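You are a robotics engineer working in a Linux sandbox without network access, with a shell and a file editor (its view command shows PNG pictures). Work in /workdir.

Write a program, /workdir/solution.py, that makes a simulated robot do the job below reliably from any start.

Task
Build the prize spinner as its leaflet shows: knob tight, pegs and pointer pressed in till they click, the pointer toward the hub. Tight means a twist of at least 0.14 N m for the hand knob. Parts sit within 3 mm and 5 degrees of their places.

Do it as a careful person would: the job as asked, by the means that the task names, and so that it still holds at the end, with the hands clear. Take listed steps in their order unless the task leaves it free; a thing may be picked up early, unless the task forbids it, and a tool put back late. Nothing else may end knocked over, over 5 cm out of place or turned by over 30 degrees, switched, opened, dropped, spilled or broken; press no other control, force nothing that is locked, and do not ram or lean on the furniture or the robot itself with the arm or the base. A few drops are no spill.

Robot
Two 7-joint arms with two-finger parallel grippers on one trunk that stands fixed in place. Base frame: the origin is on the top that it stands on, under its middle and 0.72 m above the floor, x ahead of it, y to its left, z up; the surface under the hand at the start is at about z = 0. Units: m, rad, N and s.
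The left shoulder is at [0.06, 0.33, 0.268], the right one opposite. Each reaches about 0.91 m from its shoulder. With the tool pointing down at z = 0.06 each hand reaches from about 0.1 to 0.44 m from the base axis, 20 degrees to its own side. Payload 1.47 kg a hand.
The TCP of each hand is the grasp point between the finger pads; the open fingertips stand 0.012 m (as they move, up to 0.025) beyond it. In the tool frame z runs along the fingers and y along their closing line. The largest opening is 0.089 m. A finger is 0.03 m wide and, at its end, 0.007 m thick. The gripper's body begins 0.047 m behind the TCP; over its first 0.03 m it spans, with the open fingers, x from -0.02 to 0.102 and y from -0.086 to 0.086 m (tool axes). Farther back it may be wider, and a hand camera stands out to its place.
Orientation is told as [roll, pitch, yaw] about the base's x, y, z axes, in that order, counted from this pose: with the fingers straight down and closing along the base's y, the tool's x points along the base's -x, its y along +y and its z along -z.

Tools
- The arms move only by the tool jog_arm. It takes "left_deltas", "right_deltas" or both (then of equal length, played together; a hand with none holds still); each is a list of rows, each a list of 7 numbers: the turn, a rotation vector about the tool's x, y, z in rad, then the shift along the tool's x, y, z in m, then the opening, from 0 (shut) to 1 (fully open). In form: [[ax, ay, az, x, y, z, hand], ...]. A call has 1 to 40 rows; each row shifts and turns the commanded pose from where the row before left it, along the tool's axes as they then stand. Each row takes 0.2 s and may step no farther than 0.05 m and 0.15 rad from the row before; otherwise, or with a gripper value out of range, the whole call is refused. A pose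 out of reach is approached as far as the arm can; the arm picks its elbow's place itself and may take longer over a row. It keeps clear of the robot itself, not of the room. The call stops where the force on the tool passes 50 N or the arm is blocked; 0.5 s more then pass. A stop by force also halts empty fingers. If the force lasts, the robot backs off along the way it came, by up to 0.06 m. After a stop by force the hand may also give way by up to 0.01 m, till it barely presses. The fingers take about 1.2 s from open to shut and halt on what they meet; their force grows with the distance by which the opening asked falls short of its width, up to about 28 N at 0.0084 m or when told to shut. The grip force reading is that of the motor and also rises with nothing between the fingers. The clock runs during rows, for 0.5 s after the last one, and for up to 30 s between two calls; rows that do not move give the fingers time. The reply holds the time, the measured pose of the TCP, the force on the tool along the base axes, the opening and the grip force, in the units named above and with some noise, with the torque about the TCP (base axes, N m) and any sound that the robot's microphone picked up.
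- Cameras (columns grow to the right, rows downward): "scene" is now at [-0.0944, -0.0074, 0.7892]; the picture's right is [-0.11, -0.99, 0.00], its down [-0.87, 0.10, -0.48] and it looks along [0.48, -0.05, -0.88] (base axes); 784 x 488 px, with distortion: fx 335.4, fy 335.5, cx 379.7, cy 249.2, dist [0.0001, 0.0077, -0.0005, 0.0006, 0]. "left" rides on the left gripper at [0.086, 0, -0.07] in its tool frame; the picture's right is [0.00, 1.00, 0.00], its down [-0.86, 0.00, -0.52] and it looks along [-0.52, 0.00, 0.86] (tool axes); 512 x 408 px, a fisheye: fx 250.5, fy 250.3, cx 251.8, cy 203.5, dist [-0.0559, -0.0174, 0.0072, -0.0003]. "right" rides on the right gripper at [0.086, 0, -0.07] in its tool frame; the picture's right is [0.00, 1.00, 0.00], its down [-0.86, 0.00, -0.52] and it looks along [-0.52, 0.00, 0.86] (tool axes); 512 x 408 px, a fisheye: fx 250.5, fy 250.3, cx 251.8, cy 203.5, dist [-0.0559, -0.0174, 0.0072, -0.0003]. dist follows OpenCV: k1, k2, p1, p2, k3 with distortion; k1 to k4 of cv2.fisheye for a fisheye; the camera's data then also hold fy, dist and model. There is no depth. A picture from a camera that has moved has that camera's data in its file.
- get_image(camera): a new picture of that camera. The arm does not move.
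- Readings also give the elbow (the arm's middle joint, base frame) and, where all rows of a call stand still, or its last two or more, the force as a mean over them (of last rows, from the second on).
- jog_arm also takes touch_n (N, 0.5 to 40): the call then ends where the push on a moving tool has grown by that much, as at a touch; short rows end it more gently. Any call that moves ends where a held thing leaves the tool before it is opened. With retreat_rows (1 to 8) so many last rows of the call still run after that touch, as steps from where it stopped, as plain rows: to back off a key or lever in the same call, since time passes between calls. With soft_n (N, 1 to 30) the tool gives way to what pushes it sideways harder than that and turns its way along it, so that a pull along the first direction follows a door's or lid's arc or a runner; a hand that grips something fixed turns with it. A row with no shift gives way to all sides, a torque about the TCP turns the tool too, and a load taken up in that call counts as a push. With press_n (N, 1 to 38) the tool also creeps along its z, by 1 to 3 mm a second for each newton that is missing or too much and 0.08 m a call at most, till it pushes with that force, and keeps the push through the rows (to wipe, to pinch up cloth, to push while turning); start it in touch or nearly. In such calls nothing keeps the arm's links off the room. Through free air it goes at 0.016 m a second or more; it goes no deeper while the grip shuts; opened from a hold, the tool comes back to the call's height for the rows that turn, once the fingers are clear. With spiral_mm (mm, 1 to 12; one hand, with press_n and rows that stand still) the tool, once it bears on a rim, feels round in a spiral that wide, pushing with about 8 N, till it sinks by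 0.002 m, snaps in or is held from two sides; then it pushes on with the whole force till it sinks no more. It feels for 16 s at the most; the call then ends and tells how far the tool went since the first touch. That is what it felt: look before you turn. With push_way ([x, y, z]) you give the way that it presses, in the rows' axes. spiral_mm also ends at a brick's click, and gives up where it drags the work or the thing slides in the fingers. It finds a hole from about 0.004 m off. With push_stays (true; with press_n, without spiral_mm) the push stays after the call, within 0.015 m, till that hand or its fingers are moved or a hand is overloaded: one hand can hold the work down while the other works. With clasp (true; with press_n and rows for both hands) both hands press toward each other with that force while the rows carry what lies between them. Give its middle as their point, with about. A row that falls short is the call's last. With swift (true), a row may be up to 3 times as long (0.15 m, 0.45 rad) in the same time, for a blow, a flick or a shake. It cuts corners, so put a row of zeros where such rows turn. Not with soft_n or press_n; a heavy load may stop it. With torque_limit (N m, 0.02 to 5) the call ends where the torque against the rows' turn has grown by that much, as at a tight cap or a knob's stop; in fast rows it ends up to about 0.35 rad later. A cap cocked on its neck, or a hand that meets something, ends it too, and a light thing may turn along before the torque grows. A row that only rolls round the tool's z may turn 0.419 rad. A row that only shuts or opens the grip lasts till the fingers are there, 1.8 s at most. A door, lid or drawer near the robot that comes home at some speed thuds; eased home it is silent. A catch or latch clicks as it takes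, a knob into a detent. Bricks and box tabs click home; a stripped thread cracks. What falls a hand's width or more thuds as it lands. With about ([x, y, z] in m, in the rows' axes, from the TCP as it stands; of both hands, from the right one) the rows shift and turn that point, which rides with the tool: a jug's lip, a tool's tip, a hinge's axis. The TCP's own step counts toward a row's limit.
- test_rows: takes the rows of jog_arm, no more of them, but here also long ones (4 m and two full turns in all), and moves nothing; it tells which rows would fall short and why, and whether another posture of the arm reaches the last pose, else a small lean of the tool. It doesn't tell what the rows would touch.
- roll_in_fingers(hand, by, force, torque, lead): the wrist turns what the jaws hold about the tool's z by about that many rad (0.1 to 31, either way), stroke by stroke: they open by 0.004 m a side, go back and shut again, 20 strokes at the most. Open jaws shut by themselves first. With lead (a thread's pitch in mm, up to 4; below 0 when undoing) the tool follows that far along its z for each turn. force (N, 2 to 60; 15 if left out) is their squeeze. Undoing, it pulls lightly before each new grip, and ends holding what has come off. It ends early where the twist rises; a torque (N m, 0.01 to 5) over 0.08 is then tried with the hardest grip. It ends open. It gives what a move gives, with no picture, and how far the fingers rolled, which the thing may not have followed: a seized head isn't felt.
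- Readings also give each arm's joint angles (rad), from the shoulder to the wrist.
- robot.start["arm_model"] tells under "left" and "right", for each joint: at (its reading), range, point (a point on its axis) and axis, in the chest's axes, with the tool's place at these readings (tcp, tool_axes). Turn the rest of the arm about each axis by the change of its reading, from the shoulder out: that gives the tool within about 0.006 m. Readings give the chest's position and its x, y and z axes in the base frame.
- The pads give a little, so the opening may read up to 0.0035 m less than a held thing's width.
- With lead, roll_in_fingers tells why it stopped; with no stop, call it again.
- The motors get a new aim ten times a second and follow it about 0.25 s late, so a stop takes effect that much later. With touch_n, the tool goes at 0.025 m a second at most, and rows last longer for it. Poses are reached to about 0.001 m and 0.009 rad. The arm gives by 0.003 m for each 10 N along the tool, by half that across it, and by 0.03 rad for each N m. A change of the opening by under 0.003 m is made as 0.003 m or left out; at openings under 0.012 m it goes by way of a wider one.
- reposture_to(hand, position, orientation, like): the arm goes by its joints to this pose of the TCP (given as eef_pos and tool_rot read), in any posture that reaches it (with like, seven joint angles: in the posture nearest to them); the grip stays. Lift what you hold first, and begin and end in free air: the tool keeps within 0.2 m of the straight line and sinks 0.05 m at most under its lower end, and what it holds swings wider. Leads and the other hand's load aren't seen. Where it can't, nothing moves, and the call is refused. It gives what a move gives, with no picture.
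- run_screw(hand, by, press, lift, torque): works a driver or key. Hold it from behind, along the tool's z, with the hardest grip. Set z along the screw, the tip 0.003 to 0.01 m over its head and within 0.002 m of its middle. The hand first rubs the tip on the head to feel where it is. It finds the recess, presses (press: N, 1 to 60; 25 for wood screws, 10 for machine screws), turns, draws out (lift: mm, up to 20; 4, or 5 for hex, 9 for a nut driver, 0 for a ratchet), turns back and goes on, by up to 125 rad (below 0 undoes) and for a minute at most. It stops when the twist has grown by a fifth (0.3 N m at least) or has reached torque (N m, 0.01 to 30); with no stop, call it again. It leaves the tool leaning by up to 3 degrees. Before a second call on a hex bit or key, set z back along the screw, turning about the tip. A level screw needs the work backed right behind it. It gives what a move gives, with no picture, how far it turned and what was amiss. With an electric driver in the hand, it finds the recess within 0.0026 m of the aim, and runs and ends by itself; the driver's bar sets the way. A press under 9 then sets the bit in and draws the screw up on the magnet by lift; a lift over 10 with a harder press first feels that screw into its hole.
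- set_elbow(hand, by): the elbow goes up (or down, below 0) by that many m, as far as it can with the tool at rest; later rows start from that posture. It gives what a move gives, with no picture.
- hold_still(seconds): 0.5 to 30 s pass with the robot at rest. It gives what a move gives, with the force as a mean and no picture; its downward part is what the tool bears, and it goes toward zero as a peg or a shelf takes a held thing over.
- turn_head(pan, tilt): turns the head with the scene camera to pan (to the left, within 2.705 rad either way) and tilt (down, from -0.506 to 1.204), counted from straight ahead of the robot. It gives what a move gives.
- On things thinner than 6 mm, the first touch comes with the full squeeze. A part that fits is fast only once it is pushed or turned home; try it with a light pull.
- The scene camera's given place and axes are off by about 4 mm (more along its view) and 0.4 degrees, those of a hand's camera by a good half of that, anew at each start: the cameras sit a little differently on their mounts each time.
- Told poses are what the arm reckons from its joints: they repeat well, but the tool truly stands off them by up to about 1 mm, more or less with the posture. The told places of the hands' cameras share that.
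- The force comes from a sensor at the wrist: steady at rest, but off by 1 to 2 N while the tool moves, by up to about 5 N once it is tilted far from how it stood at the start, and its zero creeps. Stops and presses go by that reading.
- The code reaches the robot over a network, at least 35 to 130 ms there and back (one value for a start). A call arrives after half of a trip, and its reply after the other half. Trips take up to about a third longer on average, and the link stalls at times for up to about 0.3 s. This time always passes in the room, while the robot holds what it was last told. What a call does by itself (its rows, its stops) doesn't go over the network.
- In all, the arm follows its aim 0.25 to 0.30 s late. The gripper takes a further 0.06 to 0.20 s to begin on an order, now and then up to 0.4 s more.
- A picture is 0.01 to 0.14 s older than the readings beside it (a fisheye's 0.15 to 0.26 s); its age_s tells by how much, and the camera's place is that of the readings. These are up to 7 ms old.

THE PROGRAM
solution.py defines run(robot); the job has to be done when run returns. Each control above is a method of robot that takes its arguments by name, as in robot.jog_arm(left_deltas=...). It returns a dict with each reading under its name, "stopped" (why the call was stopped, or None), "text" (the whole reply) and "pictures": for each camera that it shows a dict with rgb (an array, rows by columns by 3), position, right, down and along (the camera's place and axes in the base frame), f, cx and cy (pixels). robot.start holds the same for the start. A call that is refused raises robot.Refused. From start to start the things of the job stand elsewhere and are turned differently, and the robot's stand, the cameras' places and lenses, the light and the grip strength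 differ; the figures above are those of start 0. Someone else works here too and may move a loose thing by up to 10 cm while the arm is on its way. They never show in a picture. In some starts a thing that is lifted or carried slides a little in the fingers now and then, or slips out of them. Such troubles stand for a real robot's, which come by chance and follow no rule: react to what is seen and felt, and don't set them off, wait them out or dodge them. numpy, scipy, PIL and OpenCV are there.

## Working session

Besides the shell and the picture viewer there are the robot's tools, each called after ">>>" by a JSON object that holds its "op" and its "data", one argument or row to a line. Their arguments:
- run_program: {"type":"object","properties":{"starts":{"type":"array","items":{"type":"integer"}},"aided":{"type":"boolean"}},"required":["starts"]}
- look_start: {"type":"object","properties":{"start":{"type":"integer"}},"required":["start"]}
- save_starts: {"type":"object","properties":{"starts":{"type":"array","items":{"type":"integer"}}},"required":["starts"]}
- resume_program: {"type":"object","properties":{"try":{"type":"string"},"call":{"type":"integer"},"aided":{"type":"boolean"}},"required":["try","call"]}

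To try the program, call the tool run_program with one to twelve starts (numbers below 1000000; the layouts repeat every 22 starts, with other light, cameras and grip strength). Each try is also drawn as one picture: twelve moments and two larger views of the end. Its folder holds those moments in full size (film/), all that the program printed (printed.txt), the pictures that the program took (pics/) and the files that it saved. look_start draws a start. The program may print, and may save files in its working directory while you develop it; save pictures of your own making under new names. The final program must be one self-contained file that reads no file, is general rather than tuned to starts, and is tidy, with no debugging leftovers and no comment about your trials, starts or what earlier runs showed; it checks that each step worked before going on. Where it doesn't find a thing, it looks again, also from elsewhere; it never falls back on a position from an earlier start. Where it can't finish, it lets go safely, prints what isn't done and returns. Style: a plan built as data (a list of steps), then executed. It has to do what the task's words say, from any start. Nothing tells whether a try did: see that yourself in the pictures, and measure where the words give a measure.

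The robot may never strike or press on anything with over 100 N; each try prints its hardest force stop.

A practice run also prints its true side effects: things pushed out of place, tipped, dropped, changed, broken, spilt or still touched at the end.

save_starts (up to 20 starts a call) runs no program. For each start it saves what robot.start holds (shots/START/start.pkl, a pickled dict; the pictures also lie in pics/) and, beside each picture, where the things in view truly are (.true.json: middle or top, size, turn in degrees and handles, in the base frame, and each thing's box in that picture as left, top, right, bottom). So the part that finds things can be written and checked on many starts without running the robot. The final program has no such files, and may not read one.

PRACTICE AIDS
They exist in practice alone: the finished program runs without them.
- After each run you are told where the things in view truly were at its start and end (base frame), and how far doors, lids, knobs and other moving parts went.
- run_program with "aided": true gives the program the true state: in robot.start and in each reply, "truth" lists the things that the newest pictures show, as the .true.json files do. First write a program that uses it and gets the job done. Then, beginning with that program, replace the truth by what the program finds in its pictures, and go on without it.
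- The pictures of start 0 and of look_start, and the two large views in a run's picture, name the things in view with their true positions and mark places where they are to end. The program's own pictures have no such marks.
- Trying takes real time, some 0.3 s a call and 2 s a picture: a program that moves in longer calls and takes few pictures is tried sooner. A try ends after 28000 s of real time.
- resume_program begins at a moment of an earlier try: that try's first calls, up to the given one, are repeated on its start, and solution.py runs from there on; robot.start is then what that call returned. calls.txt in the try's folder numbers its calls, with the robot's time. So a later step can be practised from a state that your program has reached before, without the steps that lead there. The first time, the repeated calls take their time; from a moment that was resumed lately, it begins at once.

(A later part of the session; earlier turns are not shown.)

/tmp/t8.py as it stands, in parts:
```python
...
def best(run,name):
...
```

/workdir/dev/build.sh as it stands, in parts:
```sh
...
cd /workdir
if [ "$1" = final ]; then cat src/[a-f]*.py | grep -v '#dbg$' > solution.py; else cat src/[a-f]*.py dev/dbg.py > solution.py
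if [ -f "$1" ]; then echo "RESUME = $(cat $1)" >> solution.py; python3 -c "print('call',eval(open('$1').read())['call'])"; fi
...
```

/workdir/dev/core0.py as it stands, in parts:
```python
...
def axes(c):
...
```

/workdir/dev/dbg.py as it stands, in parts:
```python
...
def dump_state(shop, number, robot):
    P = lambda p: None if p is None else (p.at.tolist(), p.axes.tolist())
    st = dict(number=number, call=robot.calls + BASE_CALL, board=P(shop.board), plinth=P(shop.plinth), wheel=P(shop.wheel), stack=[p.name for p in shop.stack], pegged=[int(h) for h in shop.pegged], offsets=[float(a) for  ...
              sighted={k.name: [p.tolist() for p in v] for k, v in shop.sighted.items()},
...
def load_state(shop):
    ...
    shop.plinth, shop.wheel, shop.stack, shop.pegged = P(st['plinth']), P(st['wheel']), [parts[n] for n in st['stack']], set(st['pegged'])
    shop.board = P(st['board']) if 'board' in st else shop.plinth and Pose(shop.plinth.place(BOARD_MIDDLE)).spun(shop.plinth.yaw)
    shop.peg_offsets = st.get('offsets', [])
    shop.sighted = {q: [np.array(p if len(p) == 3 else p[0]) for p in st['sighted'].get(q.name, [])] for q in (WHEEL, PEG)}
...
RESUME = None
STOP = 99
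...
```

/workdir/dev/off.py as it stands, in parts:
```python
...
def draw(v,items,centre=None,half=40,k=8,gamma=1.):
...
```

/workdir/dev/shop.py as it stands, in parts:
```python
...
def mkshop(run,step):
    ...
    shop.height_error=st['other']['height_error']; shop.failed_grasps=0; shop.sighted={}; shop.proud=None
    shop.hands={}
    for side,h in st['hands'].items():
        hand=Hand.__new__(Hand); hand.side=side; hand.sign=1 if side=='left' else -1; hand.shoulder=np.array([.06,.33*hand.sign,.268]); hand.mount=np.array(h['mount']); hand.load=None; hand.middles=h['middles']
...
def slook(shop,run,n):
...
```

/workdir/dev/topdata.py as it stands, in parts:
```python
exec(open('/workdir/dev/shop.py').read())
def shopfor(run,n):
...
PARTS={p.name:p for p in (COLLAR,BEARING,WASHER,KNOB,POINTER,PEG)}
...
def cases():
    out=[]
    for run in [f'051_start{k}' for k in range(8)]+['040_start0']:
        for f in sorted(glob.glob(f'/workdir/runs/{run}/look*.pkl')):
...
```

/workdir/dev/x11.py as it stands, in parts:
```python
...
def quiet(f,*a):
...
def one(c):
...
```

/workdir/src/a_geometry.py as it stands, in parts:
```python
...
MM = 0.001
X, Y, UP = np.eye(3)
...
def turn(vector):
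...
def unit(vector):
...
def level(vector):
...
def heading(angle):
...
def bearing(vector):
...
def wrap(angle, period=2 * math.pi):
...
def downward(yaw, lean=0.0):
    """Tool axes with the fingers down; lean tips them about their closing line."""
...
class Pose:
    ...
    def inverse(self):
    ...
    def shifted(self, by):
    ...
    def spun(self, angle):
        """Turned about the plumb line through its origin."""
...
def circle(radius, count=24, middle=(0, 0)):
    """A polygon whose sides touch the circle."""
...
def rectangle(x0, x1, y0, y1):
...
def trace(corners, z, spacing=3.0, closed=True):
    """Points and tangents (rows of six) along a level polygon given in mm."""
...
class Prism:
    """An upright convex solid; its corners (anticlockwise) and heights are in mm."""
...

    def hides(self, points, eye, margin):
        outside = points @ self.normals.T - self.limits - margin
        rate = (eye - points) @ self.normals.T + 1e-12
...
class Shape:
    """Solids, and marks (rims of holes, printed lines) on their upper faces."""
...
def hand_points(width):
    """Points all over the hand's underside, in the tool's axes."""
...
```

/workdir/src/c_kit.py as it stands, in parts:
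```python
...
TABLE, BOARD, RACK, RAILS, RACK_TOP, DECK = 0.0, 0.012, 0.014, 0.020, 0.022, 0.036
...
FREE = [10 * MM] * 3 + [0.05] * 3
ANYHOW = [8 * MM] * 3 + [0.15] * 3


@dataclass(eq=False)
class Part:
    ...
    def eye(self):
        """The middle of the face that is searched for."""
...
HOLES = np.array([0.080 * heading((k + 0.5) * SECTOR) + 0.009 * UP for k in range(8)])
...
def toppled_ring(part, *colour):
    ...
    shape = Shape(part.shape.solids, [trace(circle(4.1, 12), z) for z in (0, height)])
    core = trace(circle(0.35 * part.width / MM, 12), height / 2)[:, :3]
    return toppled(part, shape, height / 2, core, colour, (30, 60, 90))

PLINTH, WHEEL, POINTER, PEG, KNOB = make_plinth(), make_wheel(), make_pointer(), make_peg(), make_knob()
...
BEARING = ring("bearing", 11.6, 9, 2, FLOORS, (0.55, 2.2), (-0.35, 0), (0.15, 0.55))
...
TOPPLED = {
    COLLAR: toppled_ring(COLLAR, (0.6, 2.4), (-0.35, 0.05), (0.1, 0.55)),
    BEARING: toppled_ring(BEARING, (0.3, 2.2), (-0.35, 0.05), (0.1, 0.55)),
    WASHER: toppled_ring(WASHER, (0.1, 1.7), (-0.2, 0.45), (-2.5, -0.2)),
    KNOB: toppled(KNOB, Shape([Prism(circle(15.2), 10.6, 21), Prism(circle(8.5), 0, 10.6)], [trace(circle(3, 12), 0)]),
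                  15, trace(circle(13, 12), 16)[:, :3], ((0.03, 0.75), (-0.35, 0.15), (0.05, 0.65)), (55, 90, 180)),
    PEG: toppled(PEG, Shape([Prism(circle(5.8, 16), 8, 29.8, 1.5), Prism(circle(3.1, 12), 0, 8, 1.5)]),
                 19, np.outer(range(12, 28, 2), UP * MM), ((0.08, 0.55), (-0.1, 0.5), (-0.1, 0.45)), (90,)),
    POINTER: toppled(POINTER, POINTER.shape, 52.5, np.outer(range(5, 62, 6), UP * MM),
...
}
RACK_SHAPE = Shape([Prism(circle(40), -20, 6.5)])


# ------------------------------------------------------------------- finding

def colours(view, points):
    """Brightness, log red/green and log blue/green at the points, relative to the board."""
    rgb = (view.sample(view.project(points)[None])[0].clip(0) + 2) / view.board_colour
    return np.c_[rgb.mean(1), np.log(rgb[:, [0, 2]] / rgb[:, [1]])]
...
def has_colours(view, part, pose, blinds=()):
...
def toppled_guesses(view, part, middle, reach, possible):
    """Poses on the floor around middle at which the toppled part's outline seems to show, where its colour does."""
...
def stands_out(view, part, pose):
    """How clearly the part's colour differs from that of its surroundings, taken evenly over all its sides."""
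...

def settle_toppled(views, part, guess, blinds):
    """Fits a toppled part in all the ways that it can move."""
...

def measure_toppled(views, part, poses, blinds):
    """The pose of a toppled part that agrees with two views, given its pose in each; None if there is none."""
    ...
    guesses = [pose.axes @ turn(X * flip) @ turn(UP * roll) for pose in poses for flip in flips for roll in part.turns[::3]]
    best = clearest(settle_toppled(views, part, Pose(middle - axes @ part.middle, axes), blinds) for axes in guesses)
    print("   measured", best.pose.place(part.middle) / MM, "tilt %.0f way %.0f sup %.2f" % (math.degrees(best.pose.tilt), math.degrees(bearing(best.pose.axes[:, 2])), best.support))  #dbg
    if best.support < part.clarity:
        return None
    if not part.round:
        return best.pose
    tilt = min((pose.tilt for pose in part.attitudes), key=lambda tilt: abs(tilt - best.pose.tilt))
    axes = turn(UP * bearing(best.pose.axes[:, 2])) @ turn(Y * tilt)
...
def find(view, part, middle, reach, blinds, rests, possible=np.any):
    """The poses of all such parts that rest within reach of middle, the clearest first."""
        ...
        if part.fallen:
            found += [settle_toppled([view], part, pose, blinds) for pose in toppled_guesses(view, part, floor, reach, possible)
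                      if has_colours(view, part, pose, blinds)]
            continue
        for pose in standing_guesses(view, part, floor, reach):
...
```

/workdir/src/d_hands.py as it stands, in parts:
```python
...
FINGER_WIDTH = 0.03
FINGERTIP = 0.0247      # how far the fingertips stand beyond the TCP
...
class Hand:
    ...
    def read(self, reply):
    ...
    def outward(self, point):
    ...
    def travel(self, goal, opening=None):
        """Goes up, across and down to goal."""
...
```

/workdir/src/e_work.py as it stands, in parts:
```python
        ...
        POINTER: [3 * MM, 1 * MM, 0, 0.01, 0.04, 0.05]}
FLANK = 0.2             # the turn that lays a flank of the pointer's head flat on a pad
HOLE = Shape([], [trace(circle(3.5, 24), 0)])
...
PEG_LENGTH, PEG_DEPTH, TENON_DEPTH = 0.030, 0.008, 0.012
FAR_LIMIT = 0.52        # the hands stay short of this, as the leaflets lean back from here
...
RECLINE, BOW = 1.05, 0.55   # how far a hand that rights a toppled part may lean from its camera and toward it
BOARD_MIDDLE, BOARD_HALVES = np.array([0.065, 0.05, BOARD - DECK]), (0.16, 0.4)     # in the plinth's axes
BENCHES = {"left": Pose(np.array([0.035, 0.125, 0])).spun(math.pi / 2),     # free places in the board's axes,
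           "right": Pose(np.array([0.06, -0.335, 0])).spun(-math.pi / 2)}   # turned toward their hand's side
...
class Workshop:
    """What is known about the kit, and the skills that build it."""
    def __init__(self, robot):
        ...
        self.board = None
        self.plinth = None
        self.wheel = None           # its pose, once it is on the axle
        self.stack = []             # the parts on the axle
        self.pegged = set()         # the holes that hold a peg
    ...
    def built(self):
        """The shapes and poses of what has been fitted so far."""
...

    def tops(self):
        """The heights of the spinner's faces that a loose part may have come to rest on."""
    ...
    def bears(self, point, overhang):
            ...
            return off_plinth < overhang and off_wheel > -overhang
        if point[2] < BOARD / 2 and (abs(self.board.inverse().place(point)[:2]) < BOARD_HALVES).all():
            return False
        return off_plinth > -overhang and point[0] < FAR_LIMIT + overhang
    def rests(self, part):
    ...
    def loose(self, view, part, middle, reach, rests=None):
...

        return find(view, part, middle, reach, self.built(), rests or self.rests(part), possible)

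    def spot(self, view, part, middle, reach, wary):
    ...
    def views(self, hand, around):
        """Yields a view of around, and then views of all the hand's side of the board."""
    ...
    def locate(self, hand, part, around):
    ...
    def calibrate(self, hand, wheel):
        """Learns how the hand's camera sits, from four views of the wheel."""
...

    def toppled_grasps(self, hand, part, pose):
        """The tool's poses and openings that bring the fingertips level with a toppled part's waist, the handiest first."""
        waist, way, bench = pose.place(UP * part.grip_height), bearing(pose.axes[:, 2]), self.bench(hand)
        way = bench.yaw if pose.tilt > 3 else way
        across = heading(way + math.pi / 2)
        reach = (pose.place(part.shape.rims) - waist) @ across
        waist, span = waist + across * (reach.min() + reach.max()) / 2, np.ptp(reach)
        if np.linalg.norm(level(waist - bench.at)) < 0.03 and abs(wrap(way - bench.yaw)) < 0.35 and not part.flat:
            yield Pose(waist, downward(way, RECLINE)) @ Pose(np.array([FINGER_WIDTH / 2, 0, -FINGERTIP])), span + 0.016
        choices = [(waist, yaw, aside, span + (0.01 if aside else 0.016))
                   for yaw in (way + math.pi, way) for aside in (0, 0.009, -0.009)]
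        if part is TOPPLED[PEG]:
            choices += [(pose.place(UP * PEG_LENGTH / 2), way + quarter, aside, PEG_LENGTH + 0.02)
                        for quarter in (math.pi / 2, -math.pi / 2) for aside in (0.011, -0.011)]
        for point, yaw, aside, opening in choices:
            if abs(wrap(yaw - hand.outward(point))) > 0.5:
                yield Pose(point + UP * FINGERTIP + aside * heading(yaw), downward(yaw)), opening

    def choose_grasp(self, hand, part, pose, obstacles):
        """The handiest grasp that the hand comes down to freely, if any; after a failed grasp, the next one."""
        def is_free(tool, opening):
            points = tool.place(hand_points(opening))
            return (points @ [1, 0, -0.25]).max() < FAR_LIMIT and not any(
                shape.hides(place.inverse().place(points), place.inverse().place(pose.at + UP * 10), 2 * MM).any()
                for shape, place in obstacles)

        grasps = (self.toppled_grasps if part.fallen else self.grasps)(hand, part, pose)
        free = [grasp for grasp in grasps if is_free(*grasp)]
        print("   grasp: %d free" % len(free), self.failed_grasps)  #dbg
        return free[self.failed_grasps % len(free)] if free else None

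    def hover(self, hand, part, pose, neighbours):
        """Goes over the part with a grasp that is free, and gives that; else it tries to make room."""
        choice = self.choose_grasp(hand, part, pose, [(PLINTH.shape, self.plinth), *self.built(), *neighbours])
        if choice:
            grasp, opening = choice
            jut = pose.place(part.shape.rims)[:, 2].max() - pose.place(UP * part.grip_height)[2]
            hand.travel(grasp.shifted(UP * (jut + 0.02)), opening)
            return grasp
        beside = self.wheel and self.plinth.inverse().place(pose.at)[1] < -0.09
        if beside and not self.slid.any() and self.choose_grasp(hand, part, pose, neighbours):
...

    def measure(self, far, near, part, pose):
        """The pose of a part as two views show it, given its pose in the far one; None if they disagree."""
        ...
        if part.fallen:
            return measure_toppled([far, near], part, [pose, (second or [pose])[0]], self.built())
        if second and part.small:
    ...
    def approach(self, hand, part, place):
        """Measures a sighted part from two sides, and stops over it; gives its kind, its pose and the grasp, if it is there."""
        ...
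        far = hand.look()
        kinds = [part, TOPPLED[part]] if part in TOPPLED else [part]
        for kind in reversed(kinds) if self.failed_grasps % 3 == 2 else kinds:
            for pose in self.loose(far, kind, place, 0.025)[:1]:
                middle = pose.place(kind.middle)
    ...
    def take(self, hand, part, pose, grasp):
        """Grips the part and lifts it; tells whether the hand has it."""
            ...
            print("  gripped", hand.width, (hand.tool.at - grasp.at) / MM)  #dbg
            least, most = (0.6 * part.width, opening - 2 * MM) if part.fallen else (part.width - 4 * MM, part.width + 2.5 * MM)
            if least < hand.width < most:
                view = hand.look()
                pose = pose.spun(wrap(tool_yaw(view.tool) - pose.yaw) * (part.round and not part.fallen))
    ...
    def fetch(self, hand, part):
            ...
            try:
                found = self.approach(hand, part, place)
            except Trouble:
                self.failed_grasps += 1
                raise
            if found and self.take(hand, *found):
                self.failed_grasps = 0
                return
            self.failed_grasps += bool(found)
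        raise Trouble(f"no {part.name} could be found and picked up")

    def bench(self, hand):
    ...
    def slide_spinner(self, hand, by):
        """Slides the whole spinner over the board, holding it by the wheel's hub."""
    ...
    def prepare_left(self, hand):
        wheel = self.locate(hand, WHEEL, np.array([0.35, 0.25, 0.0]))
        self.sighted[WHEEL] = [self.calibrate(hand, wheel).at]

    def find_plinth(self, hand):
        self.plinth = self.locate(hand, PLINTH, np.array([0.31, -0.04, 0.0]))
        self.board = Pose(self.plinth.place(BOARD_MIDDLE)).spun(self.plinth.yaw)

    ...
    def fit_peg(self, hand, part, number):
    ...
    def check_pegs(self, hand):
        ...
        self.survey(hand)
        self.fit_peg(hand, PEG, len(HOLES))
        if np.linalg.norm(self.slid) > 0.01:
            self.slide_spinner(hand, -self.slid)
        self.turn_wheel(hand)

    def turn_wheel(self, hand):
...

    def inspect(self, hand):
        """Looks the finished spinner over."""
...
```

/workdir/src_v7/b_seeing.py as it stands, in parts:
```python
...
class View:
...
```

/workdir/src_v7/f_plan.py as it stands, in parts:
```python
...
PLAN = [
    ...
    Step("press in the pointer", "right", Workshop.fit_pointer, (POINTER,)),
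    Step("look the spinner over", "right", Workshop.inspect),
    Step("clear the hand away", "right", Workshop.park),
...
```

View /workdir/v/a.png

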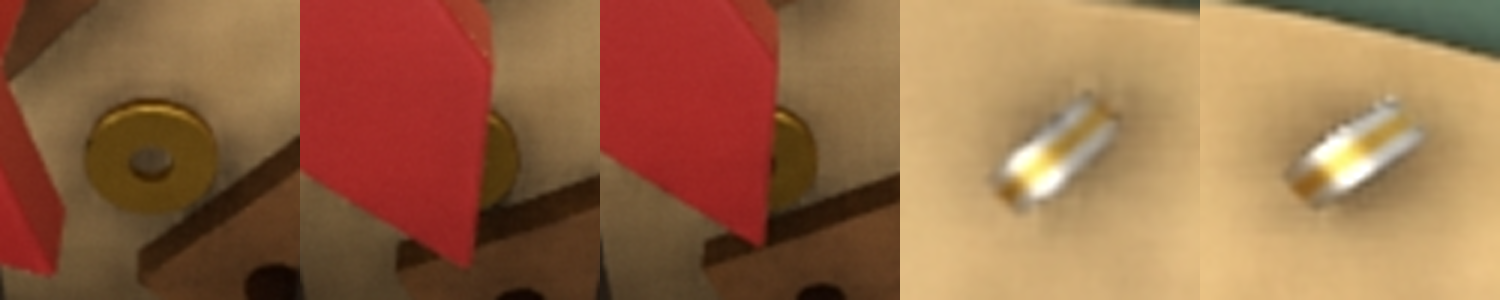

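```bash
cd /workdir && python3 - <<'E'
def rep(a,b):
    global s
    assert s.count(a)==1,(a,s.count(a))
    s=s.replace(a,b)
p='src/a_geometry.py'; s=open(p).read()
rep('''    def hides(self, points, eye, margin):
        outside =''','''    def holds(self, points, margin):
        return (points @ self.normals.T < self.limits + margin).all(-1)

    def hides(self, points, eye, margin):
        outside =''')
open(p,'w').write(s)

p='src/c_kit.py'; s=open(p).read()
rep('''ANYHOW = [8 * MM] * 3 + [0.15] * 3
''','''ANYHOW = [8 * MM] * 3 + [0.15] * 3
SNUG = [0.7 * MM] * 3 + [0.05] * 3
''')
rep('''    core = trace(circle(0.35 * part.width / MM, 12), height / 2)[:, :3]
''','''    core = np.concatenate([trace(circle(0.35 * part.width / MM, 8), share * height)[:, :3] for share in (0.15, 0.85)])
''')
rep('''(-0.1, 0.45)), (90,)),''','''(-0.1, 0.45)), (90, 180)),''')
rep('''RACK_SHAPE = Shape([Prism(circle(40), -20, 6.5)])
''','''RACK_SHAPE = Shape([Prism(circle(40), -20, 6.5)])
FURNITURE = Shape([Prism(rectangle(*sides), -40, top, 1000) for *sides, top in (     # about the middle of the board
    (-500, 500, -700, 700, -12),    # table
    (-160, 160, -400, 400, 0),      # board
    (-139, -39, -390, -176, 10),    # peg rack
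    (10, 50, -230, -190, 14),       # pointer's stand
    (10, 40, -379, -357, 8))])      # washer's rails
''')
a=s.index('def settle_toppled'); b=s.index('def measure_toppled')
s=s[:a]+'''def grounded(shape, pose, way, solids):
    """The pose shifted along way to the nearest place at which the shape comes to rest on one of the solids."""
    steps = np.arange(-50, 51, 2) * MM
    points = pose.place(shape.rims) + steps[:, None, None] * way
    sunk = np.any([solid.holds(place.inverse().place(points), -2 * MM).any(1)
                   for other, place in solids if other is not PEG.shape for solid in other.solids], axis=0)
    landings = steps[:-1][sunk[1:] & ~sunk[:-1]] - 1 * MM
    return pose.shifted(way * min(landings, key=abs, default=0.0))


def settle_toppled(views, part, guess, solids):
    """Fits a toppled part that rests on or against the solids."""
    pose = fit(views, part.shape, guess, ANYHOW, 5, solids[1:]).pose
    way = -UP if len(views) > 1 else unit(pose.place(part.middle) - views[0].camera.at)
    sighting = fit(views, part.shape, grounded(part.shape, pose, way, solids), SNUG, 2, solids[1:])
    sighting.support *= np.mean([stands_out(view, part, sighting.pose) for view in views]) ** 2
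    return sighting


'''+s[b:]
rep('''    if best.support < part.clarity:
''','''    if best.support < 0.65:
''')
open(p,'w').write(s)
E
sed -n '/^def find/,$p' src/c_kit.py | head -5; cat dev/x11.py
```

```text
def find(view, part, middle, reach, blinds, rests, possible=np.any):
    """The poses of all such parts that rest within reach of middle, the clearest first."""
    clarity = part.clarity - (0.05 if part.fallen else 0.15) * (reach < 0.03)
    spread = SLIDE if part.round else SLIDE_AND_TURN if part.small else ON_BOARD

exec(open('/workdir/dev/topdata.py').read())
import io,contextlib
C=cases()+[('039_start6',91,'peg'),('039_start6',92,'peg'),('038_start0',92,'peg')]
if sys.argv[1:]: C=[c for c in C if c[2] in sys.argv[1:]]
def quiet(f,*a):
    buf=io.StringIO()
    with contextlib.redirect_stdout(buf): r=f(*a)
    return r,buf.getvalue()
def one(c):
    run,n,name=c; shop=shopfor(run,n); v=slook(shop,run,n); t=time.time(); part=TOPPLED[PARTS[name]]
    f,txt=quiet(shop.loose,v,part,v.camera.at,.22)
    sup=[x[3] for x in eval(txt.split(part.name)[1])] if f else []
    ok=[];false=[]; T=[t for t in v.truth if t['name'].endswith(name)]; seen=set(); TT=toppled_in(v,name)
    for p,s in zip(f,sup):
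        c=p.place(part.middle); d=[np.linalg.norm(np.cross(unit(np.array(t['centre'])-v.camera.at),c-v.camera.at)) for t in T]; k=int(np.argmin(d))
        if d[k]<(.014 if name!='pointer' else .03):
            if k not in seen and T[k] in TT: ok.append((s,T[k]['centre'],T[k]['tilt'],p))
            seen.add(k)
        else: false.append((s,np.round(c/MM).astype(int).tolist(),p))
    miss=[np.round(np.array(t['centre'])*1000).astype(int).tolist() for k,t in enumerate(T) if t in TT and k not in seen and v.shows(np.array([t['centre']])+UP*.006,shop.built())[0]]
    return run,n,name,time.time()-t,ok,false,miss
if __name__=='__main__':
    from multiprocessing import Pool
    with Pool(2) as p: R=p.map(one,C,1)
    pickle.dump(R,open('/tmp/R.pkl','wb'))
    for name in PARTS:
        r=[x for x in R if x[2]==name]
        if not r: continue
        print(name,len(r),'t %.0f'%np.mean([x[3] for x in r]))
        print('  ok',np.percentile([o[0] for x in r for o in x[4]],[0,5,10,25,50,100]))
        print('  false per view %.1f'%np.mean([len(x[5]) for x in r]),sorted([(o[0],x[0][-1],x[1],o[1]) for x in r for o in x[5]],reverse=True)[:6])
        print('  miss',[(x[0][-1],x[1],m) for x in r for m in x[6]])
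```

```bash
cd /workdir && python3 - <<'E'
def rep(a,b):
    global s
    assert s.count(a)==1,(a,s.count(a))
    s=s.replace(a,b)
p='src/a_geometry.py'; s=open(p).read()
rep('''    def holds(self, points, margin):
        return (points @ self.normals.T < self.limits + margin).all(-1)

''','')
rep('''    def hides(self, points, eye, margin):
        hidden =''','''    def holds(self, points, margin):
        return np.any([(points @ solid.normals.T < solid.limits + margin).all(-1) for solid in self.solids], axis=0)

    def hides(self, points, eye, margin):
        hidden =''')
open(p,'w').write(s)

p='src/c_kit.py'; s=open(p).read()
a=s.index('def grounded'); b=s.index('def measure_toppled')
s=s[:a]+'''def grounded(views, part, pose, solids):
    """The nearest pose at which the part rests on one of the solids: in the line of sight of one view, else plumb."""
    way = unit(pose.place(part.middle) - views[0].camera.at) if len(views) == 1 else -UP
    steps = np.arange(-50, 51, 2) * MM
    points = pose.place(part.shape.rims) + steps[:, None, None] * way
    sunk = np.any([shape.holds(place.inverse().place(points), -2 * MM).any(1) for shape, place in solids], axis=0)
    return pose.shifted(way * min(steps[:-1][sunk[1:] & ~sunk[:-1]] - MM, key=abs, default=0.0))


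def settle_toppled(views, part, guess, solids):
    """Fits a toppled part that lies on or against the solids."""
    pose = fit(views, part.shape, guess, ANYHOW, 5, solids).pose
    sighting = fit(views, part.shape, grounded(views, part, pose, solids), SNUG, 2, solids)
    sighting.support *= np.mean([stands_out(view, part, sighting.pose) for view in views]) ** 2
    return sighting


'''+s[b:]
rep('''            found += [settle_toppled([view], part, pose, blinds) for pose in toppled_guesses(view, part, floor, reach, possible)
                      if has_colours(view, part, pose, blinds)]
''','''            guesses = [grounded([view], part, pose, blinds) for pose in toppled_guesses(view, part, floor, reach, possible)]
            found += [settle_toppled([view], part, pose, blinds) for pose in guesses if has_colours(view, part, pose, blinds)]
''')
rep('''def measure_toppled(views, part, poses, blinds):''','''def measure_toppled(views, part, poses, solids):''')
rep('''axes), blinds) for axes in guesses)''','''axes), solids) for axes in guesses)''')
open(p,'w').write(s)

p='src/e_work.py'; s=open(p).read()
rep('''BOARD_MIDDLE, BOARD_HALVES = np.array([0.065, 0.05, BOARD - DECK]), (0.16, 0.4)     # in the plinth's axes
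''','''BOARD_MIDDLE = np.array([0.065, 0.05, 0])   # in the plinth's axes
''')
rep('''        self.plinth = None
        self.wheel = None  ''','''        self.plinth = None
        self.loose_wheel = None     # its pose while it waits on the board
        self.wheel = None  ''')
rep('''    def tops(self):''','''    def solids(self):
        """The shapes and poses of all that a loose part may lie on or against."""
        waiting = [] if BEARING in self.stack else [(WHEEL.shape, self.loose_wheel)]
        return [(FURNITURE, self.board), (PLINTH.shape, self.plinth), *waiting, *self.built()]

    def tops(self):''')
rep('''        if point[2] < BOARD / 2 and (abs(self.board.inverse().place(point)[:2]) < BOARD_HALVES).all():
''','''        if point[2] < BOARD / 2 and FURNITURE.holds(self.board.inverse().place(point), -5 * MM):
''')
rep('''        return find(view, part, middle, reach, self.built(), rests or self.rests(part), possible)
''','''        blinds = self.solids() if part.fallen else self.built()
        return find(view, part, middle, reach, blinds, rests or self.rests(part), possible)
''')
a=s.index('    def toppled_grasps('); b=s.index('    def measure(')
s=s[:a]+'''    def toppled_grasps(self, hand, part, pose):
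        """The tool's poses and openings that bring the fingertips level with a toppled part's waist, the handiest first."""
        bench, capsized = self.bench(hand), pose.tilt > 2.5
        way = bench.yaw if capsized else bearing(pose.axes[:, 2])
        waist, across = pose.place(UP * part.grip_height), heading(way + math.pi / 2)
        reach = (pose.place(part.shape.rims) - waist) @ across
        waist, span = waist + across * (reach.min() + reach.max()) / 2, np.ptp(reach)
        if np.linalg.norm(level(waist - bench.at)) < 0.03 and abs(wrap(way - bench.yaw)) < 0.35 and not part.flat:
            yield Pose(waist, downward(way, RECLINE)) @ Pose(np.array([FINGER_WIDTH / 2, 0, -FINGERTIP])), span + 0.016
        choices = [(waist, way + angle, aside, span + (0.01 if aside else 0.016))
                   for angle in np.radians(np.arange(180, -180, -30 if capsized else -180)) for aside in (0, 0.009, -0.009)]
        if part is TOPPLED[PEG] and not capsized:
            choices += [(pose.place(UP * PEG_LENGTH / 2), way + quarter, aside, PEG_LENGTH + 0.012)
                        for quarter in (math.pi / 2, -math.pi / 2) for aside in (0, 0.011, -0.011)]
        for point, yaw, aside, opening in choices:
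            if abs(wrap(yaw - hand.outward(point))) > 0.5:
                yield Pose(point + UP * FINGERTIP + aside * heading(yaw), downward(yaw)), opening

    def choose_grasp(self, hand, part, pose, obstacles):
        """The handiest grasp that the hand comes down to freely, if any; after a failed grasp, the next one."""
        def is_free(tool, opening, things):
            points = tool.place(hand_points(opening))
            return (points @ [1, 0, -0.25]).max() < FAR_LIMIT and not any(
                shape.hides(place.inverse().place(points), place.inverse().place(pose.at + UP * 10), 2 * MM).any()
                for shape, place in things)

        grasps = (self.toppled_grasps if part.fallen else self.grasps)(hand, part, pose)
        free = [grasp for grasp in grasps if is_free(*grasp, obstacles)]
        free = [grasp for grasp in free if is_free(*grasp, [(FURNITURE, self.board.shifted(UP * -3 * MM))])] or free
        print("   grasp: %d free" % len(free), self.failed_grasps)  #dbg
        return free[self.failed_grasps % len(free)] if free else None

    def hover(self, hand, part, pose, neighbours):
        """Goes over the part with a grasp that is free, and gives that; else it tries to make room."""
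        choice = self.choose_grasp(hand, part, pose, [(PLINTH.shape, self.plinth), *self.built(), *neighbours])
        if choice:
            grasp, opening = choice
            jut = pose.place(part.shape.rims)[:, 2].max() - pose.place(UP * part.grip_height)[2]
            hand.travel(grasp.shifted(UP * (jut + 0.02)), opening)
            return grasp
        beside = self.wheel and self.plinth.inverse().place(pose.at)[1] < -0.09
        if beside and not self.slid.any() and self.choose_grasp(hand, part, pose, neighbours):
            self.slide_spinner(hand, 0.06 * self.plinth.axes[:, 1])
        return None

'''+s[b:]
rep('''[pose, (second or [pose])[0]], self.built())''','''[pose, (second or [pose])[0]], self.solids())''')
rep('''        kinds = [part, TOPPLED[part]] if part in TOPPLED else [part]
        for kind in reversed(kinds) if self.failed_grasps % 3 == 2 else kinds:
''','''        for kind in [part, TOPPLED[part]] if part in TOPPLED else [part]:
''')
rep('''            least, most = (0.6 * part.width, opening - 2 * MM) if part.fallen else (part.width - 4 * MM, part.width + 2.5 * MM)
            if least < hand.width < most:
''','''            if any(-4 * MM < hand.width - width < 2.5 * MM for width in (part.width, *OTHER_WIDTHS.get(part, ()))):
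''')
rep('''FLANK = 0.2 ''','''OTHER_WIDTHS = {TOPPLED[PEG]: [0.03], TOPPLED[POINTER]: [0.016, 0.027, 0.033]}
FLANK = 0.2 ''')
rep('''            try:
                found = self.approach(hand, part, place)
            except Trouble:
                self.failed_grasps += 1
                raise
            if found and self.take(hand, *found):
                self.failed_grasps = 0
                return
            self.failed_grasps += bool(found)
''','''            found = None
            try:
                found = self.approach(hand, part, place)
                found = found and self.take(hand, *found)
            finally:
                self.failed_grasps = 0 if hand.load else self.failed_grasps + 1
            if found:
                return
''')
rep('''        wheel = self.locate(hand, WHEEL, np.array([0.35, 0.25, 0.0]))
        self.sighted[WHEEL] = [self.calibrate(hand, wheel).at]
''','''        self.loose_wheel = self.calibrate(hand, self.locate(hand, WHEEL, np.array([0.35, 0.25, 0.0])))
        self.sighted[WHEEL] = [self.loose_wheel.at]
''')
rep('''Pose(self.plinth.place(BOARD_MIDDLE)).spun''','''Pose(level(self.plinth.place(BOARD_MIDDLE)) + UP * BOARD).spun''')
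rep('''        self.fit_peg(hand, PEG, len(HOLES))
        if np.linalg.norm(self.slid) > 0.01:
            self.slide_spinner(hand, -self.slid)
        self.turn_wheel(hand)
''','''        self.fit_peg(hand, PEG, len(HOLES))
        self.turn_wheel(hand)
''')
rep('''    def inspect(self, hand):''','''    def slide_back(self, hand):
        """Brings the spinner back to its place if it was slid out of the way."""
        if np.linalg.norm(self.slid) > 0.01:
            self.slide_spinner(hand, -self.slid)

    def inspect(self, hand):''')
open(p,'w').write(s)
p='src/f_plan.py'; s=open(p).read()
rep('''    Step("look the spinner over"''','''    Step("have the spinner back in its place", "right", Workshop.slide_back),
    Step("look the spinner over"''')
open(p,'w').write(s)

p='dev/dbg.py'; s=open(p).read()
rep("board=P(shop.board)","board=P(shop.board), loose_wheel=P(shop.loose_wheel)")
rep("Pose(shop.plinth.place(BOARD_MIDDLE)).spun(shop.plinth.yaw)\n","Pose(level(shop.plinth.place(BOARD_MIDDLE)) + UP * BOARD).spun(shop.plinth.yaw)\n    shop.loose_wheel = P(st['loose_wheel']) if 'loose_wheel' in st else Pose(np.array(st['sighted']['wheel'][0] if st['sighted'].get('wheel') else [0, 0, -1.]))\n")
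open(p,'w').write(s)
p='dev/shop.py'; s=open(p).read()
rep("    shop.hands={}\n","""    st2=eval(open(sorted(glob.glob(f'/workdir/runs/{run}/state0[02].txt'))[-1]).read()) if glob.glob(f'/workdir/runs/{run}/state0[02].txt') else st
    pl=P(st2['plinth']); shop.board=Pose(level(pl.place(BOARD_MIDDLE))+UP*BOARD).spun(pl.yaw); w=st2['sighted'].get('wheel')
    shop.loose_wheel=Pose(np.array([0,0,-1.]) if not w else np.array(w[0] if len(w[0])==3 else w[0][0]))
    shop.hands={}
""")
open(p,'w').write(s)
E
grep -n "def fetch" -A14 src/e_work.py; sed -i "s/\['040_start0'\]:/['040_start0']:/" dev/topdata.py; time python3 dev/x11.py
```

```text
360:    def fetch(self, hand, part):
361-        """Takes up a loose part as it stands or lies."""
362-        for place in self.places(hand, part):
363-            found = None
364-            try:
365-                found = self.approach(hand, part, place)
366-                found = found and self.take(hand, *found)
367-            finally:
368-                self.failed_grasps = 0 if hand.load else self.failed_grasps + 1
369-            if found:
370-                return
371-        raise Trouble(f"no {part.name} could be found and picked up")
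372-
373-    def bench(self, hand):
374-        return self.board @ BENCHES[hand.side]
collar 13 t 4
  ok [0.76 0.8  0.82 0.84 0.89 0.97]
  false per view 0.5 [(0.62, '1', 16, [416, 309, 37]), (0.61, '0', 14, [289, 22, 28]), (0.6, '0', 15, [282, 21, 26]), (0.54, '1', 13, [225, 263, 27]), (0.52, '1', 10, [230, 255, 28]), (0.51, '1', 16, [226, 264, 27])]
  miss []
washer 8 t 1
  ok [0.79 0.8  0.8  0.82 0.89 1.  ]
  false per view 1.2 [(0.99, '6', 35, [293, -213, 27]), (0.99, '6', 31, [362, -258, 33]), (0.98, '6', 35, [270, -214, 26]), (0.7, '6', 35, [419, 151, 20]), (0.69, '6', 36, [422, 147, 20]), (0.69, '6', 29, [385, -229, 33])]
  miss []
knob 24 t 5
  ok [0.6  0.82 0.84 0.88 0.92 1.  ]
  false per view 0.5 [(0.6, '5', 28, [363, -168, 46]), (0.58, '5', 28, [348, -168, 46]), (0.57, '1', 29, [266, -67, 50]), (0.56, '4', 35, [519, -173, 23]), (0.54, '5', 34, [313, -168, 46]), (0.54, '1', 29, [386, -174, 42])]
  miss []
pointer 24 t 7
  ok [0.58 0.66 0.68 0.76 0.81 0.93]
  false per view 0.0 [(0.58, '0', 29, [385, -146, 58])]
  miss [('5', 34, [374, -199, 30])]
peg 19 t 5
  ok [0.57 0.59 0.63 0.72 0.85 0.97]
  false per view 2.1 [(0.72, '0', 29, [358, -230, 30]), (0.72, '0', 28, [355, -231, 26]), (0.7, '6', 92, [384, -239, 31]), (0.69, '0', 36, [368, -229, 32]), (0.67, '0', 37, [202, -168, 43]), (0.66, '6', 92, [398, -87, 45])]
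  miss [('0', 24, [270, -136, 74]), ('0', 24, [389, -117, 42]), ('0', 25, [389, -117, 42]), ('0', 25, [443, -189, 18]), ('0', 32, [389, -117, 42]), ('0', 33, [389, -117, 42]), ('0', 34, [389, -117, 42]), ('0', 35, [389, -117, 42])]
real	3m45.999s
user	7m21.038s
sys	0m0.739s
```

```bash
cd /workdir && cat > dev/x13.py <<'E'
exec(open('/workdir/dev/x11.py').read().split("if __name__")[0])
def show(run,step,n,name,place=None,reach=.22,kinds=(0,1)):
    shop=mkshop(run,step); v=slook(shop,run,n); part=PARTS[name]; out=[]
    for k in kinds:
        f,txt=quiet(shop.loose,v,[part,TOPPLED[part]][k],v.camera.at if place is None else np.array(place)*MM,reach); out.append(f); print(n,txt.strip()[:170] or '-')
    return shop,v,out
def pair(run,step,n,m,name,place):
    shop,v,(f,)=show(run,step,n,name,place,.025,(1,)); w=slook(shop,run,m)
    for p in f[:2]:
        r,txt=quiet(shop.measure,v,w,TOPPLED[PARTS[name]],p); print('    ->',txt.strip().split('\n')[-1])
if __name__=='__main__':
    for n in (22,34): show('058_start2',3,n,'bearing',kinds=(1,))
    pair('058_start2',3,22,34,'bearing',(233,219,0)); pair('058_start2',3,23,24,'bearing',(378,215,0)); pair('058_start2',3,32,33,'bearing',(378,215,0))
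    show('058_start3',8,65,'peg',kinds=(1,))
    for n,m in ((66,68),(69,71),(72,73)): pair('058_start3',8,n,m,'peg',(335,-243,0))
E
python3 dev/x13.py; K='297, -1[78]' python3 dev/sum.py runs/058_start3 | grep "T look" | cut -c1-120 | head -8;  K='found peg.*\(29[0-9.]*, -1[78]' python3 dev/sum.py runs/058_start3 | cut -c1-100 | head
```

```text
22 found toppled bearing [(366.4, 219.6, 31.7, 0.89, 63), (227.3, 218.2, 23.5, 0.78, 90), (437.7, 291.4, 30.2, 0.63, 60), (77.4, 381.8, 10.9, 0.51, 89)]
34 found toppled bearing [(230.4, 214.8, 23.1, 0.91, 92), (375.8, 210.9, 34.1, 0.88, 102), (385.9, 221.1, 33.8, 0.64, 103), (453.4, 288.0, 34.6, 0.62, 102)]
22 found toppled bearing [(227.4, 218.5, 23.8, 0.8, 88)]
    -> measured [228.96 222.23  23.42] tilt 91 way 51 sup 0.66
23 found toppled bearing [(381.5, 211.4, 33.0, 0.72, 86)]
    -> measured [379.03 215.52  32.89] tilt 85 way 135 sup 0.25
32 found toppled bearing [(383.0, 212.7, 32.9, 0.7, 81)]
    -> measured [379.27 215.31  32.97] tilt 81 way 136 sup 0.29
65 found toppled peg [(275.5, -273.8, 51.6, 0.96, 176), (276.4, -219.1, 52.2, 0.94, 176), (220.4, -218.3, 52.7, 0.83, 172), (218.8, -272.5, 53.1, 0.82, 172), (340.7, -232.2,
66 found toppled peg [(326.4, -258.1, 17.2, 0.83, 84), (343.1, -224.6, 29.0, 0.65, 104)]
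    ->    measured [ 331.78 -245.54   18.11] tilt 81 way 65 sup 0.71
    ->    measured [ 337.87 -237.35   21.58] tilt 96 way -117 sup 0.54
69 found toppled peg [(346.8, -222.6, 28.3, 0.61, 96), (341.7, -259.8, 16.2, 0.55, 83)]
    -> measured [ 339.69 -233.73   23.63] tilt 100 way -118 sup 0.48
    -> measured [ 341.04 -245.65   18.5 ] tilt 78 way 102 sup 0.50
72 found toppled peg [(326.7, -258.3, 17.4, 0.77, 91), (341.9, -223.4, 16.4, 0.49, 79)]
    ->    measured [ 332.52 -245.93   17.88] tilt 94 way 65 sup 0.76
    ->    measured [ 341.76 -229.91   19.11] tilt 79 way -88 sup 0.38
 T look 84 [295, -173, 65] [('peg', 297, -179, 27, 180)]
 T look 86 [299, -175, 86] [('peg', 297, -179, 27, 180)]
 T look 113 [299, -176, 86] [('peg', 297, -179, 27, 180)]
 T look 114 [293, -170, 54] [('peg', 297, -179, 27, 180)]
 T look 157 [299, -177, 84] [('peg', 297, -179, 27, 180)]
 T look 163 [295, -177, 86] [('peg', 297, -179, 27, 180)]
 T look 164 [290, -163, 55] [('peg', 297, -179, 27, 180)]
 T look 171 [295, -177, 84] [('peg', 297, -179, 27, 180)]
 found peg [(276.3, -217.2, 14, 1.0), (215.9, -216.2, 14, 1.0), (297.1, -178.9, 12, 0.88)]
 found peg [(298.1, -180.4, 14, 0.81)]
 found peg [(297.7, -179.5, 14, 0.88)]
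 found peg [(276.2, -217, 14, 1.0), (297.5, -179.3, 12, 0.96)]
 found peg [(276.5, -216.9, 14, 1.0), (298.6, -182.4, 14, 0.9)]
 found peg [(276.3, -217.2, 14, 1.0), (298.2, -181.2, 12, 0.97)]
 found peg [(279.3, -218.9, 22, 0.96), (298.2, -181.1, 12, 0.91)]
 found peg [(276.5, -217, 14, 1.0), (298.2, -181.1, 12, 0.91)]
 found peg [(276.6, -217, 14, 1.0), (298.9, -182.4, 14, 0.94)]
 found peg [(276, -216.9, 14, 1.0), (299.2, -181.4, 14, 0.9)]
```

```bash
cd /workdir && sed -i 's/if best.support < 0.65:/if best.support < 0.6:/' src/c_kit.py && cat > /tmp/p1.py <<'E'
exec(open('/workdir/dev/x13.py').read().split("if __name__=='__main__':\n    for n in (22")[0])
def flip(run,n):
    shop=shopfor(run,n); V=[slook(shop,run,n-1),slook(shop,run,n)]
    t=min((t for t in V[1].truth if 'peg' in t['name']),key=lambda t:np.linalg.norm(level(V[1].tool.at-t['centre'])))
    c=np.array(t['centre']); K=TOPPLED[PEG]
    f,_=quiet(shop.loose,V[0],PEG,c,.025); g,_=quiet(shop.loose,V[1],PEG,c,.02)
    foot=crossing(V,[f[0].place(PEG.eye),g[0].place(PEG.eye)])-PEG.eye if f and g else None
    r=[settle_toppled(V,K,Pose(c-ax@(UP*.015),ax),shop.solids()) for ax in (np.eye(3),turn(X*math.pi))]
    print(run,n,t['centre'],t['tilt'],'up %.2f down %.2f'%(r[0].support,r[1].support), 'foot',None if foot is None else foot/MM, 'std %.2f'%fit(V,PEG.shape,Pose(c-UP*.015),[2*MM]*3+[0]*3,3,shop.solids()).support)
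    return draw(V[1],[],c,45,3,.6)
ims=[flip('058_start3',n) for n in (84,86,113,157,163,77)]
cv2.imwrite('/workdir/v/a.png',np.hstack(ims)[:,:,::-1])
import subprocess
for run in ('058_start0',):
    L=open(f'/workdir/runs/{run}/printed.txt').read().split('\n'); k=0
    for l in L:
        m=re.match(r"   T look (\d+) \[\S+ \S+ (\S+)\] \[\('peg', \d+, \S+, (\d+), 0\)",l)
        if m and float(m[2])<90 and k<9 and float(m[2])>75: flip(run,int(m[1])); k+=1
E
python3 /tmp/p1.py
```

```text
058_start3 84 [0.297, -0.179, 0.027] 180 up 0.11 down 0.12 foot None std 0.67
058_start3 86 [0.297, -0.179, 0.027] 180 up 0.61 down 0.74 foot None std 1.00
058_start3 113 [0.297, -0.179, 0.027] 180 up 0.53 down 0.68 foot None std 0.89
058_start3 157 [0.297, -0.179, 0.027] 180 up 0.54 down 0.74 foot None std 0.88
058_start3 163 [0.297, -0.179, 0.027] 180 up 0.63 down 0.70 foot None std 0.97
058_start3 77 [0.275, -0.274, 0.029] 0 up 0.45 down 0.46 foot None std 0.79
058_start0 154 [0.282, -0.345, 0.029] 0 up 0.57 down 0.69 foot [ 282.06 -344.48   14.  ] std 1.00
058_start0 169 [0.403, -0.368, 0.027] 0 up 0.94 down 0.68 foot [ 404.16 -367.72   11.76] std 1.00
058_start0 178 [0.327, -0.194, 0.027] 0 up 0.84 down 0.73 foot [ 327.6  -193.68   12.42] std 0.96
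058_start0 187 [0.282, -0.287, 0.029] 0 up 0.52 down 0.70 foot [ 282.1  -287.14   14.21] std 1.00
058_start0 199 [0.222, -0.287, 0.029] 0 up 0.59 down 0.73 foot [ 222.21 -286.64   13.88] std 1.00
058_start0 204 [0.221, -0.345, 0.029] 0 up 0.54 down 0.70 foot [ 221.67 -344.77   13.84] std 1.00
058_start0 210 [0.281, -0.403, 0.029] 0 up 0.55 down 0.70 foot [ 281.2  -403.22   13.95] std 1.00
058_start0 218 [0.222, -0.229, 0.029] 0 up 0.61 down 0.68 foot [ 222.67 -228.84   14.27] std 1.00
058_start0 224 [0.282, -0.229, 0.029] 0 up 0.57 down 0.73 foot [ 282.69 -229.44   14.31] std 1.00
```

View /workdir/v/a.png

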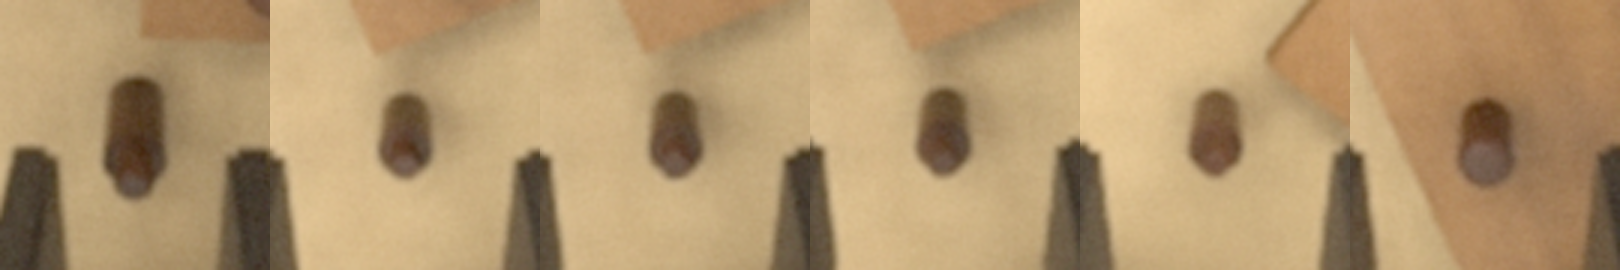

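```bash
cd /workdir && python3 - <<'E'
def rep(a,b):
    global s
    assert s.count(a)==1,(a,s.count(a))
    s=s.replace(a,b)
p='src/c_kit.py'; s=open(p).read()
rep("min((pose.tilt for pose in part.attitudes), key=","min([0.0] + [pose.tilt for pose in part.attitudes], key=")
open(p,'w').write(s)
p='src/e_work.py'; s=open(p).read()
rep('''        bench, capsized = self.bench(hand), pose.tilt > 2.5
        way = bench.yaw if capsized else''','''        bench, plumb = self.bench(hand), abs(pose.axes[2, 2]) > 0.9
        way = bench.yaw if plumb else''')
rep('''        if np.linalg.norm(level(waist - bench.at)) < 0.03 and abs(wrap(way - bench.yaw)) < 0.35 and not part.flat:
''','''        laid_out = np.linalg.norm(level(waist - bench.at)) < 0.03 and abs(wrap(way - bench.yaw)) < 0.35
        if laid_out and pose.tilt > RECLINE / 2 and not part.flat:
''')
rep("-30 if capsized else","-30 if plumb else")
rep("TOPPLED[PEG] and not capsized","TOPPLED[PEG] and not plumb")
rep('''            found = None
            try:
                found = self.approach(hand, part, place)
                found = found and self.take(hand, *found)
            finally:
                self.failed_grasps = 0 if hand.load else self.failed_grasps + 1
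            if found:
                return
''','''            try:
                found = self.approach(hand, part, place)
                if found and self.take(hand, *found):
                    return
            finally:
                self.failed_grasps = 0 if hand.load else self.failed_grasps + 1
''')
open(p,'w').write(s)
E
cat > dev/again.sh <<'E'
# again.sh RUN STEP CALL SIDE "x,y" STOP [extra python]  : resume after a loss
cd /workdir
cat > /tmp/x.py <<F
RESUME['call'] = $3
for _h in RESUME['hands'].values(): _h['aim'] = None
RESUME['sighted'] = {k: v for k, v in RESUME['sighted'].items() if k == 'wheel'}
for _s in PLAN: _s.attempts = 3
_load_state = load_state
def load_state(shop):
    n = _load_state(shop); h = shop.hands['$4']; h.lost_at = np.array([$5, 0.]); h.opening = h.width
    return n
$7
F
sh dev/build.sh runs/$1/state$(printf %02d $2).txt $6 /tmp/x.py
E
for s in 1 2 3; do grep -n scene runs/058_start$s/calls.txt | cut -c1-60 | tr '\n' ';'; echo; done; grep -B8 "bearing slipped" runs/058_start2/printed.txt | cut -c1-150 | tail -5; sh dev/again.sh 058_start1 7 236 right 0.31,-0.24 8
```

```text
   T look 20 [249.0, 245.0, 40.0] [('bearing', 244, 244, 17, 0)]
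   centred by -0.49405837739127656
   hold bearing [ 0.2267 -0.0001  0.046 ] [ 0.     -0.0646 -0.    ] sup 0.81 54 tw 0.24
   ~ 67 jog_arm ['stopped in row 5 (left hand): the held thing left the tool; the commanded pose is now the measured one']
put the bearing on the axle: the bearing slipped out of the fingers
call 213
1936 solution.py
```

```bash
cd /workdir && head -5 runs/058_start1/calls.txt; for s in 1 3; do python3 - <<E
import re
L=open('runs/058_start$s/calls.txt').read().split('\n')
g=[l for l in L if 'get_image' in l]
n=0;k=0;out=[]
for l in open('runs/058_start$s/printed.txt'):
    if l.startswith('   T look'): k+=1
    if l.startswith('DROP'): out.append((l.split()[1],g[k][:30])); k+=1
print(out)
E
done
```

```text
1 2.8 s jog_arm
2 3.3 s get_image
3 5.0 s jog_arm
4 5.5 s get_image
5 7.0 s jog_arm
[('collar', '49 80.7 s get_image'), ('bearing', '95 147.9 s get_image'), ('washer', '175 270.4 s get_image'), ('knob', '227 351.8 s get_image')]
[('collar', '26 41.3 s get_image'), ('bearing', '69 107.1 s get_image'), ('washer', '155 233.5 s get_image'), ('knob', '202 304.1 s get_image'), ('peg', '259 549.7 s get_image'), ('peg', '317 685.9 s get_image')]
```

```bash
cd /workdir && sh dev/again.sh 058_start1 7 227 right 0.31,-0.24 8
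```

```text
call 213
1936 solution.py
```

>>> {"op": "resume_program", "data": {
  "try": "058_start1",
  "call": 227,
  "aided": true
}}

```text
start 1: the program ran to its end; ended at 706 s after 122 calls; force stops 0; side effects: none; picture: runs/059_start1/film.png
truly, at the start (base frame, m): spinner plinth middle [0.296, -0.073, 0.055], turned -91.0 degrees; axle collar middle [0.229, 0.334, 0.019], turned -91.0 degrees; thrust bearing middle [0.227, 0.259, 0.017], turned -91.0 degrees; thick washer middle [0.354, -0.392, 0.022], turned -91.0 degrees; painted wheel middle [0.401, 0.278, 0.026], turned -91.0 degrees; wheel peg middle [0.213, -0.216, 0.029], turned -1.0 degrees; wheel peg middle [0.211, -0.274, 0.029], turned -1.0 degrees; wheel peg middle [0.21, -0.332, 0.029], turned -1.0 degrees; wheel peg middle [0.209, -0.39, 0.029], turned -1.0 degrees; wheel peg middle [0.273, -0.217, 0.029], turned -1.0 degrees; wheel peg middle [0.271, -0.275, 0.029], turned -1.0 degrees; wheel peg middle [0.27, -0.333, 0.029], turned -1.0 degrees; wheel peg middle [0.269, -0.391, 0.029], turned -1.0 degrees; hand knob middle [0.356, -0.314, 0.023], turned -1.0 degrees; wheel pointer middle [0.356, -0.234, 0.046], turned -91.0 degrees; spinner board middle [0.337, -0.024, 0.013], turned -91.0 degrees
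truly, at the end (base frame, m): spinner plinth middle [0.295, -0.073, 0.055], turned -91.0 degrees; axle collar middle [0.27, -0.073, 0.043], turned -106.0 degrees; thrust bearing middle [0.27, -0.073, 0.054], turned -98.0 degrees; thick washer middle [0.27, -0.073, 0.088], turned 87.0 degrees; painted wheel middle [0.27, -0.073, 0.072], turned -91.0 degrees; wheel peg middle [0.213, -0.216, 0.029], turned -1.0 degrees; wheel peg middle [0.211, -0.274, 0.029], turned -1.0 degrees; wheel peg middle [0.21, -0.332, 0.029], turned -1.0 degrees; wheel peg middle [0.209, -0.39, 0.029], turned -1.0 degrees; wheel peg middle [0.273, -0.217, 0.029], turned -1.0 degrees; wheel peg middle [0.271, -0.275, 0.029], turned -1.0 degrees; wheel peg middle [0.27, -0.333, 0.029], turned -1.0 degrees; wheel peg middle [0.269, -0.391, 0.029], turned -1.0 degrees; hand knob middle [0.27, -0.073, 0.102], turned 75.0 degrees; wheel pointer middle [0.356, -0.234, 0.046], turned -91.0 degrees; spinner board middle [0.337, -0.023, 0.013], turned -91.0 degrees
```

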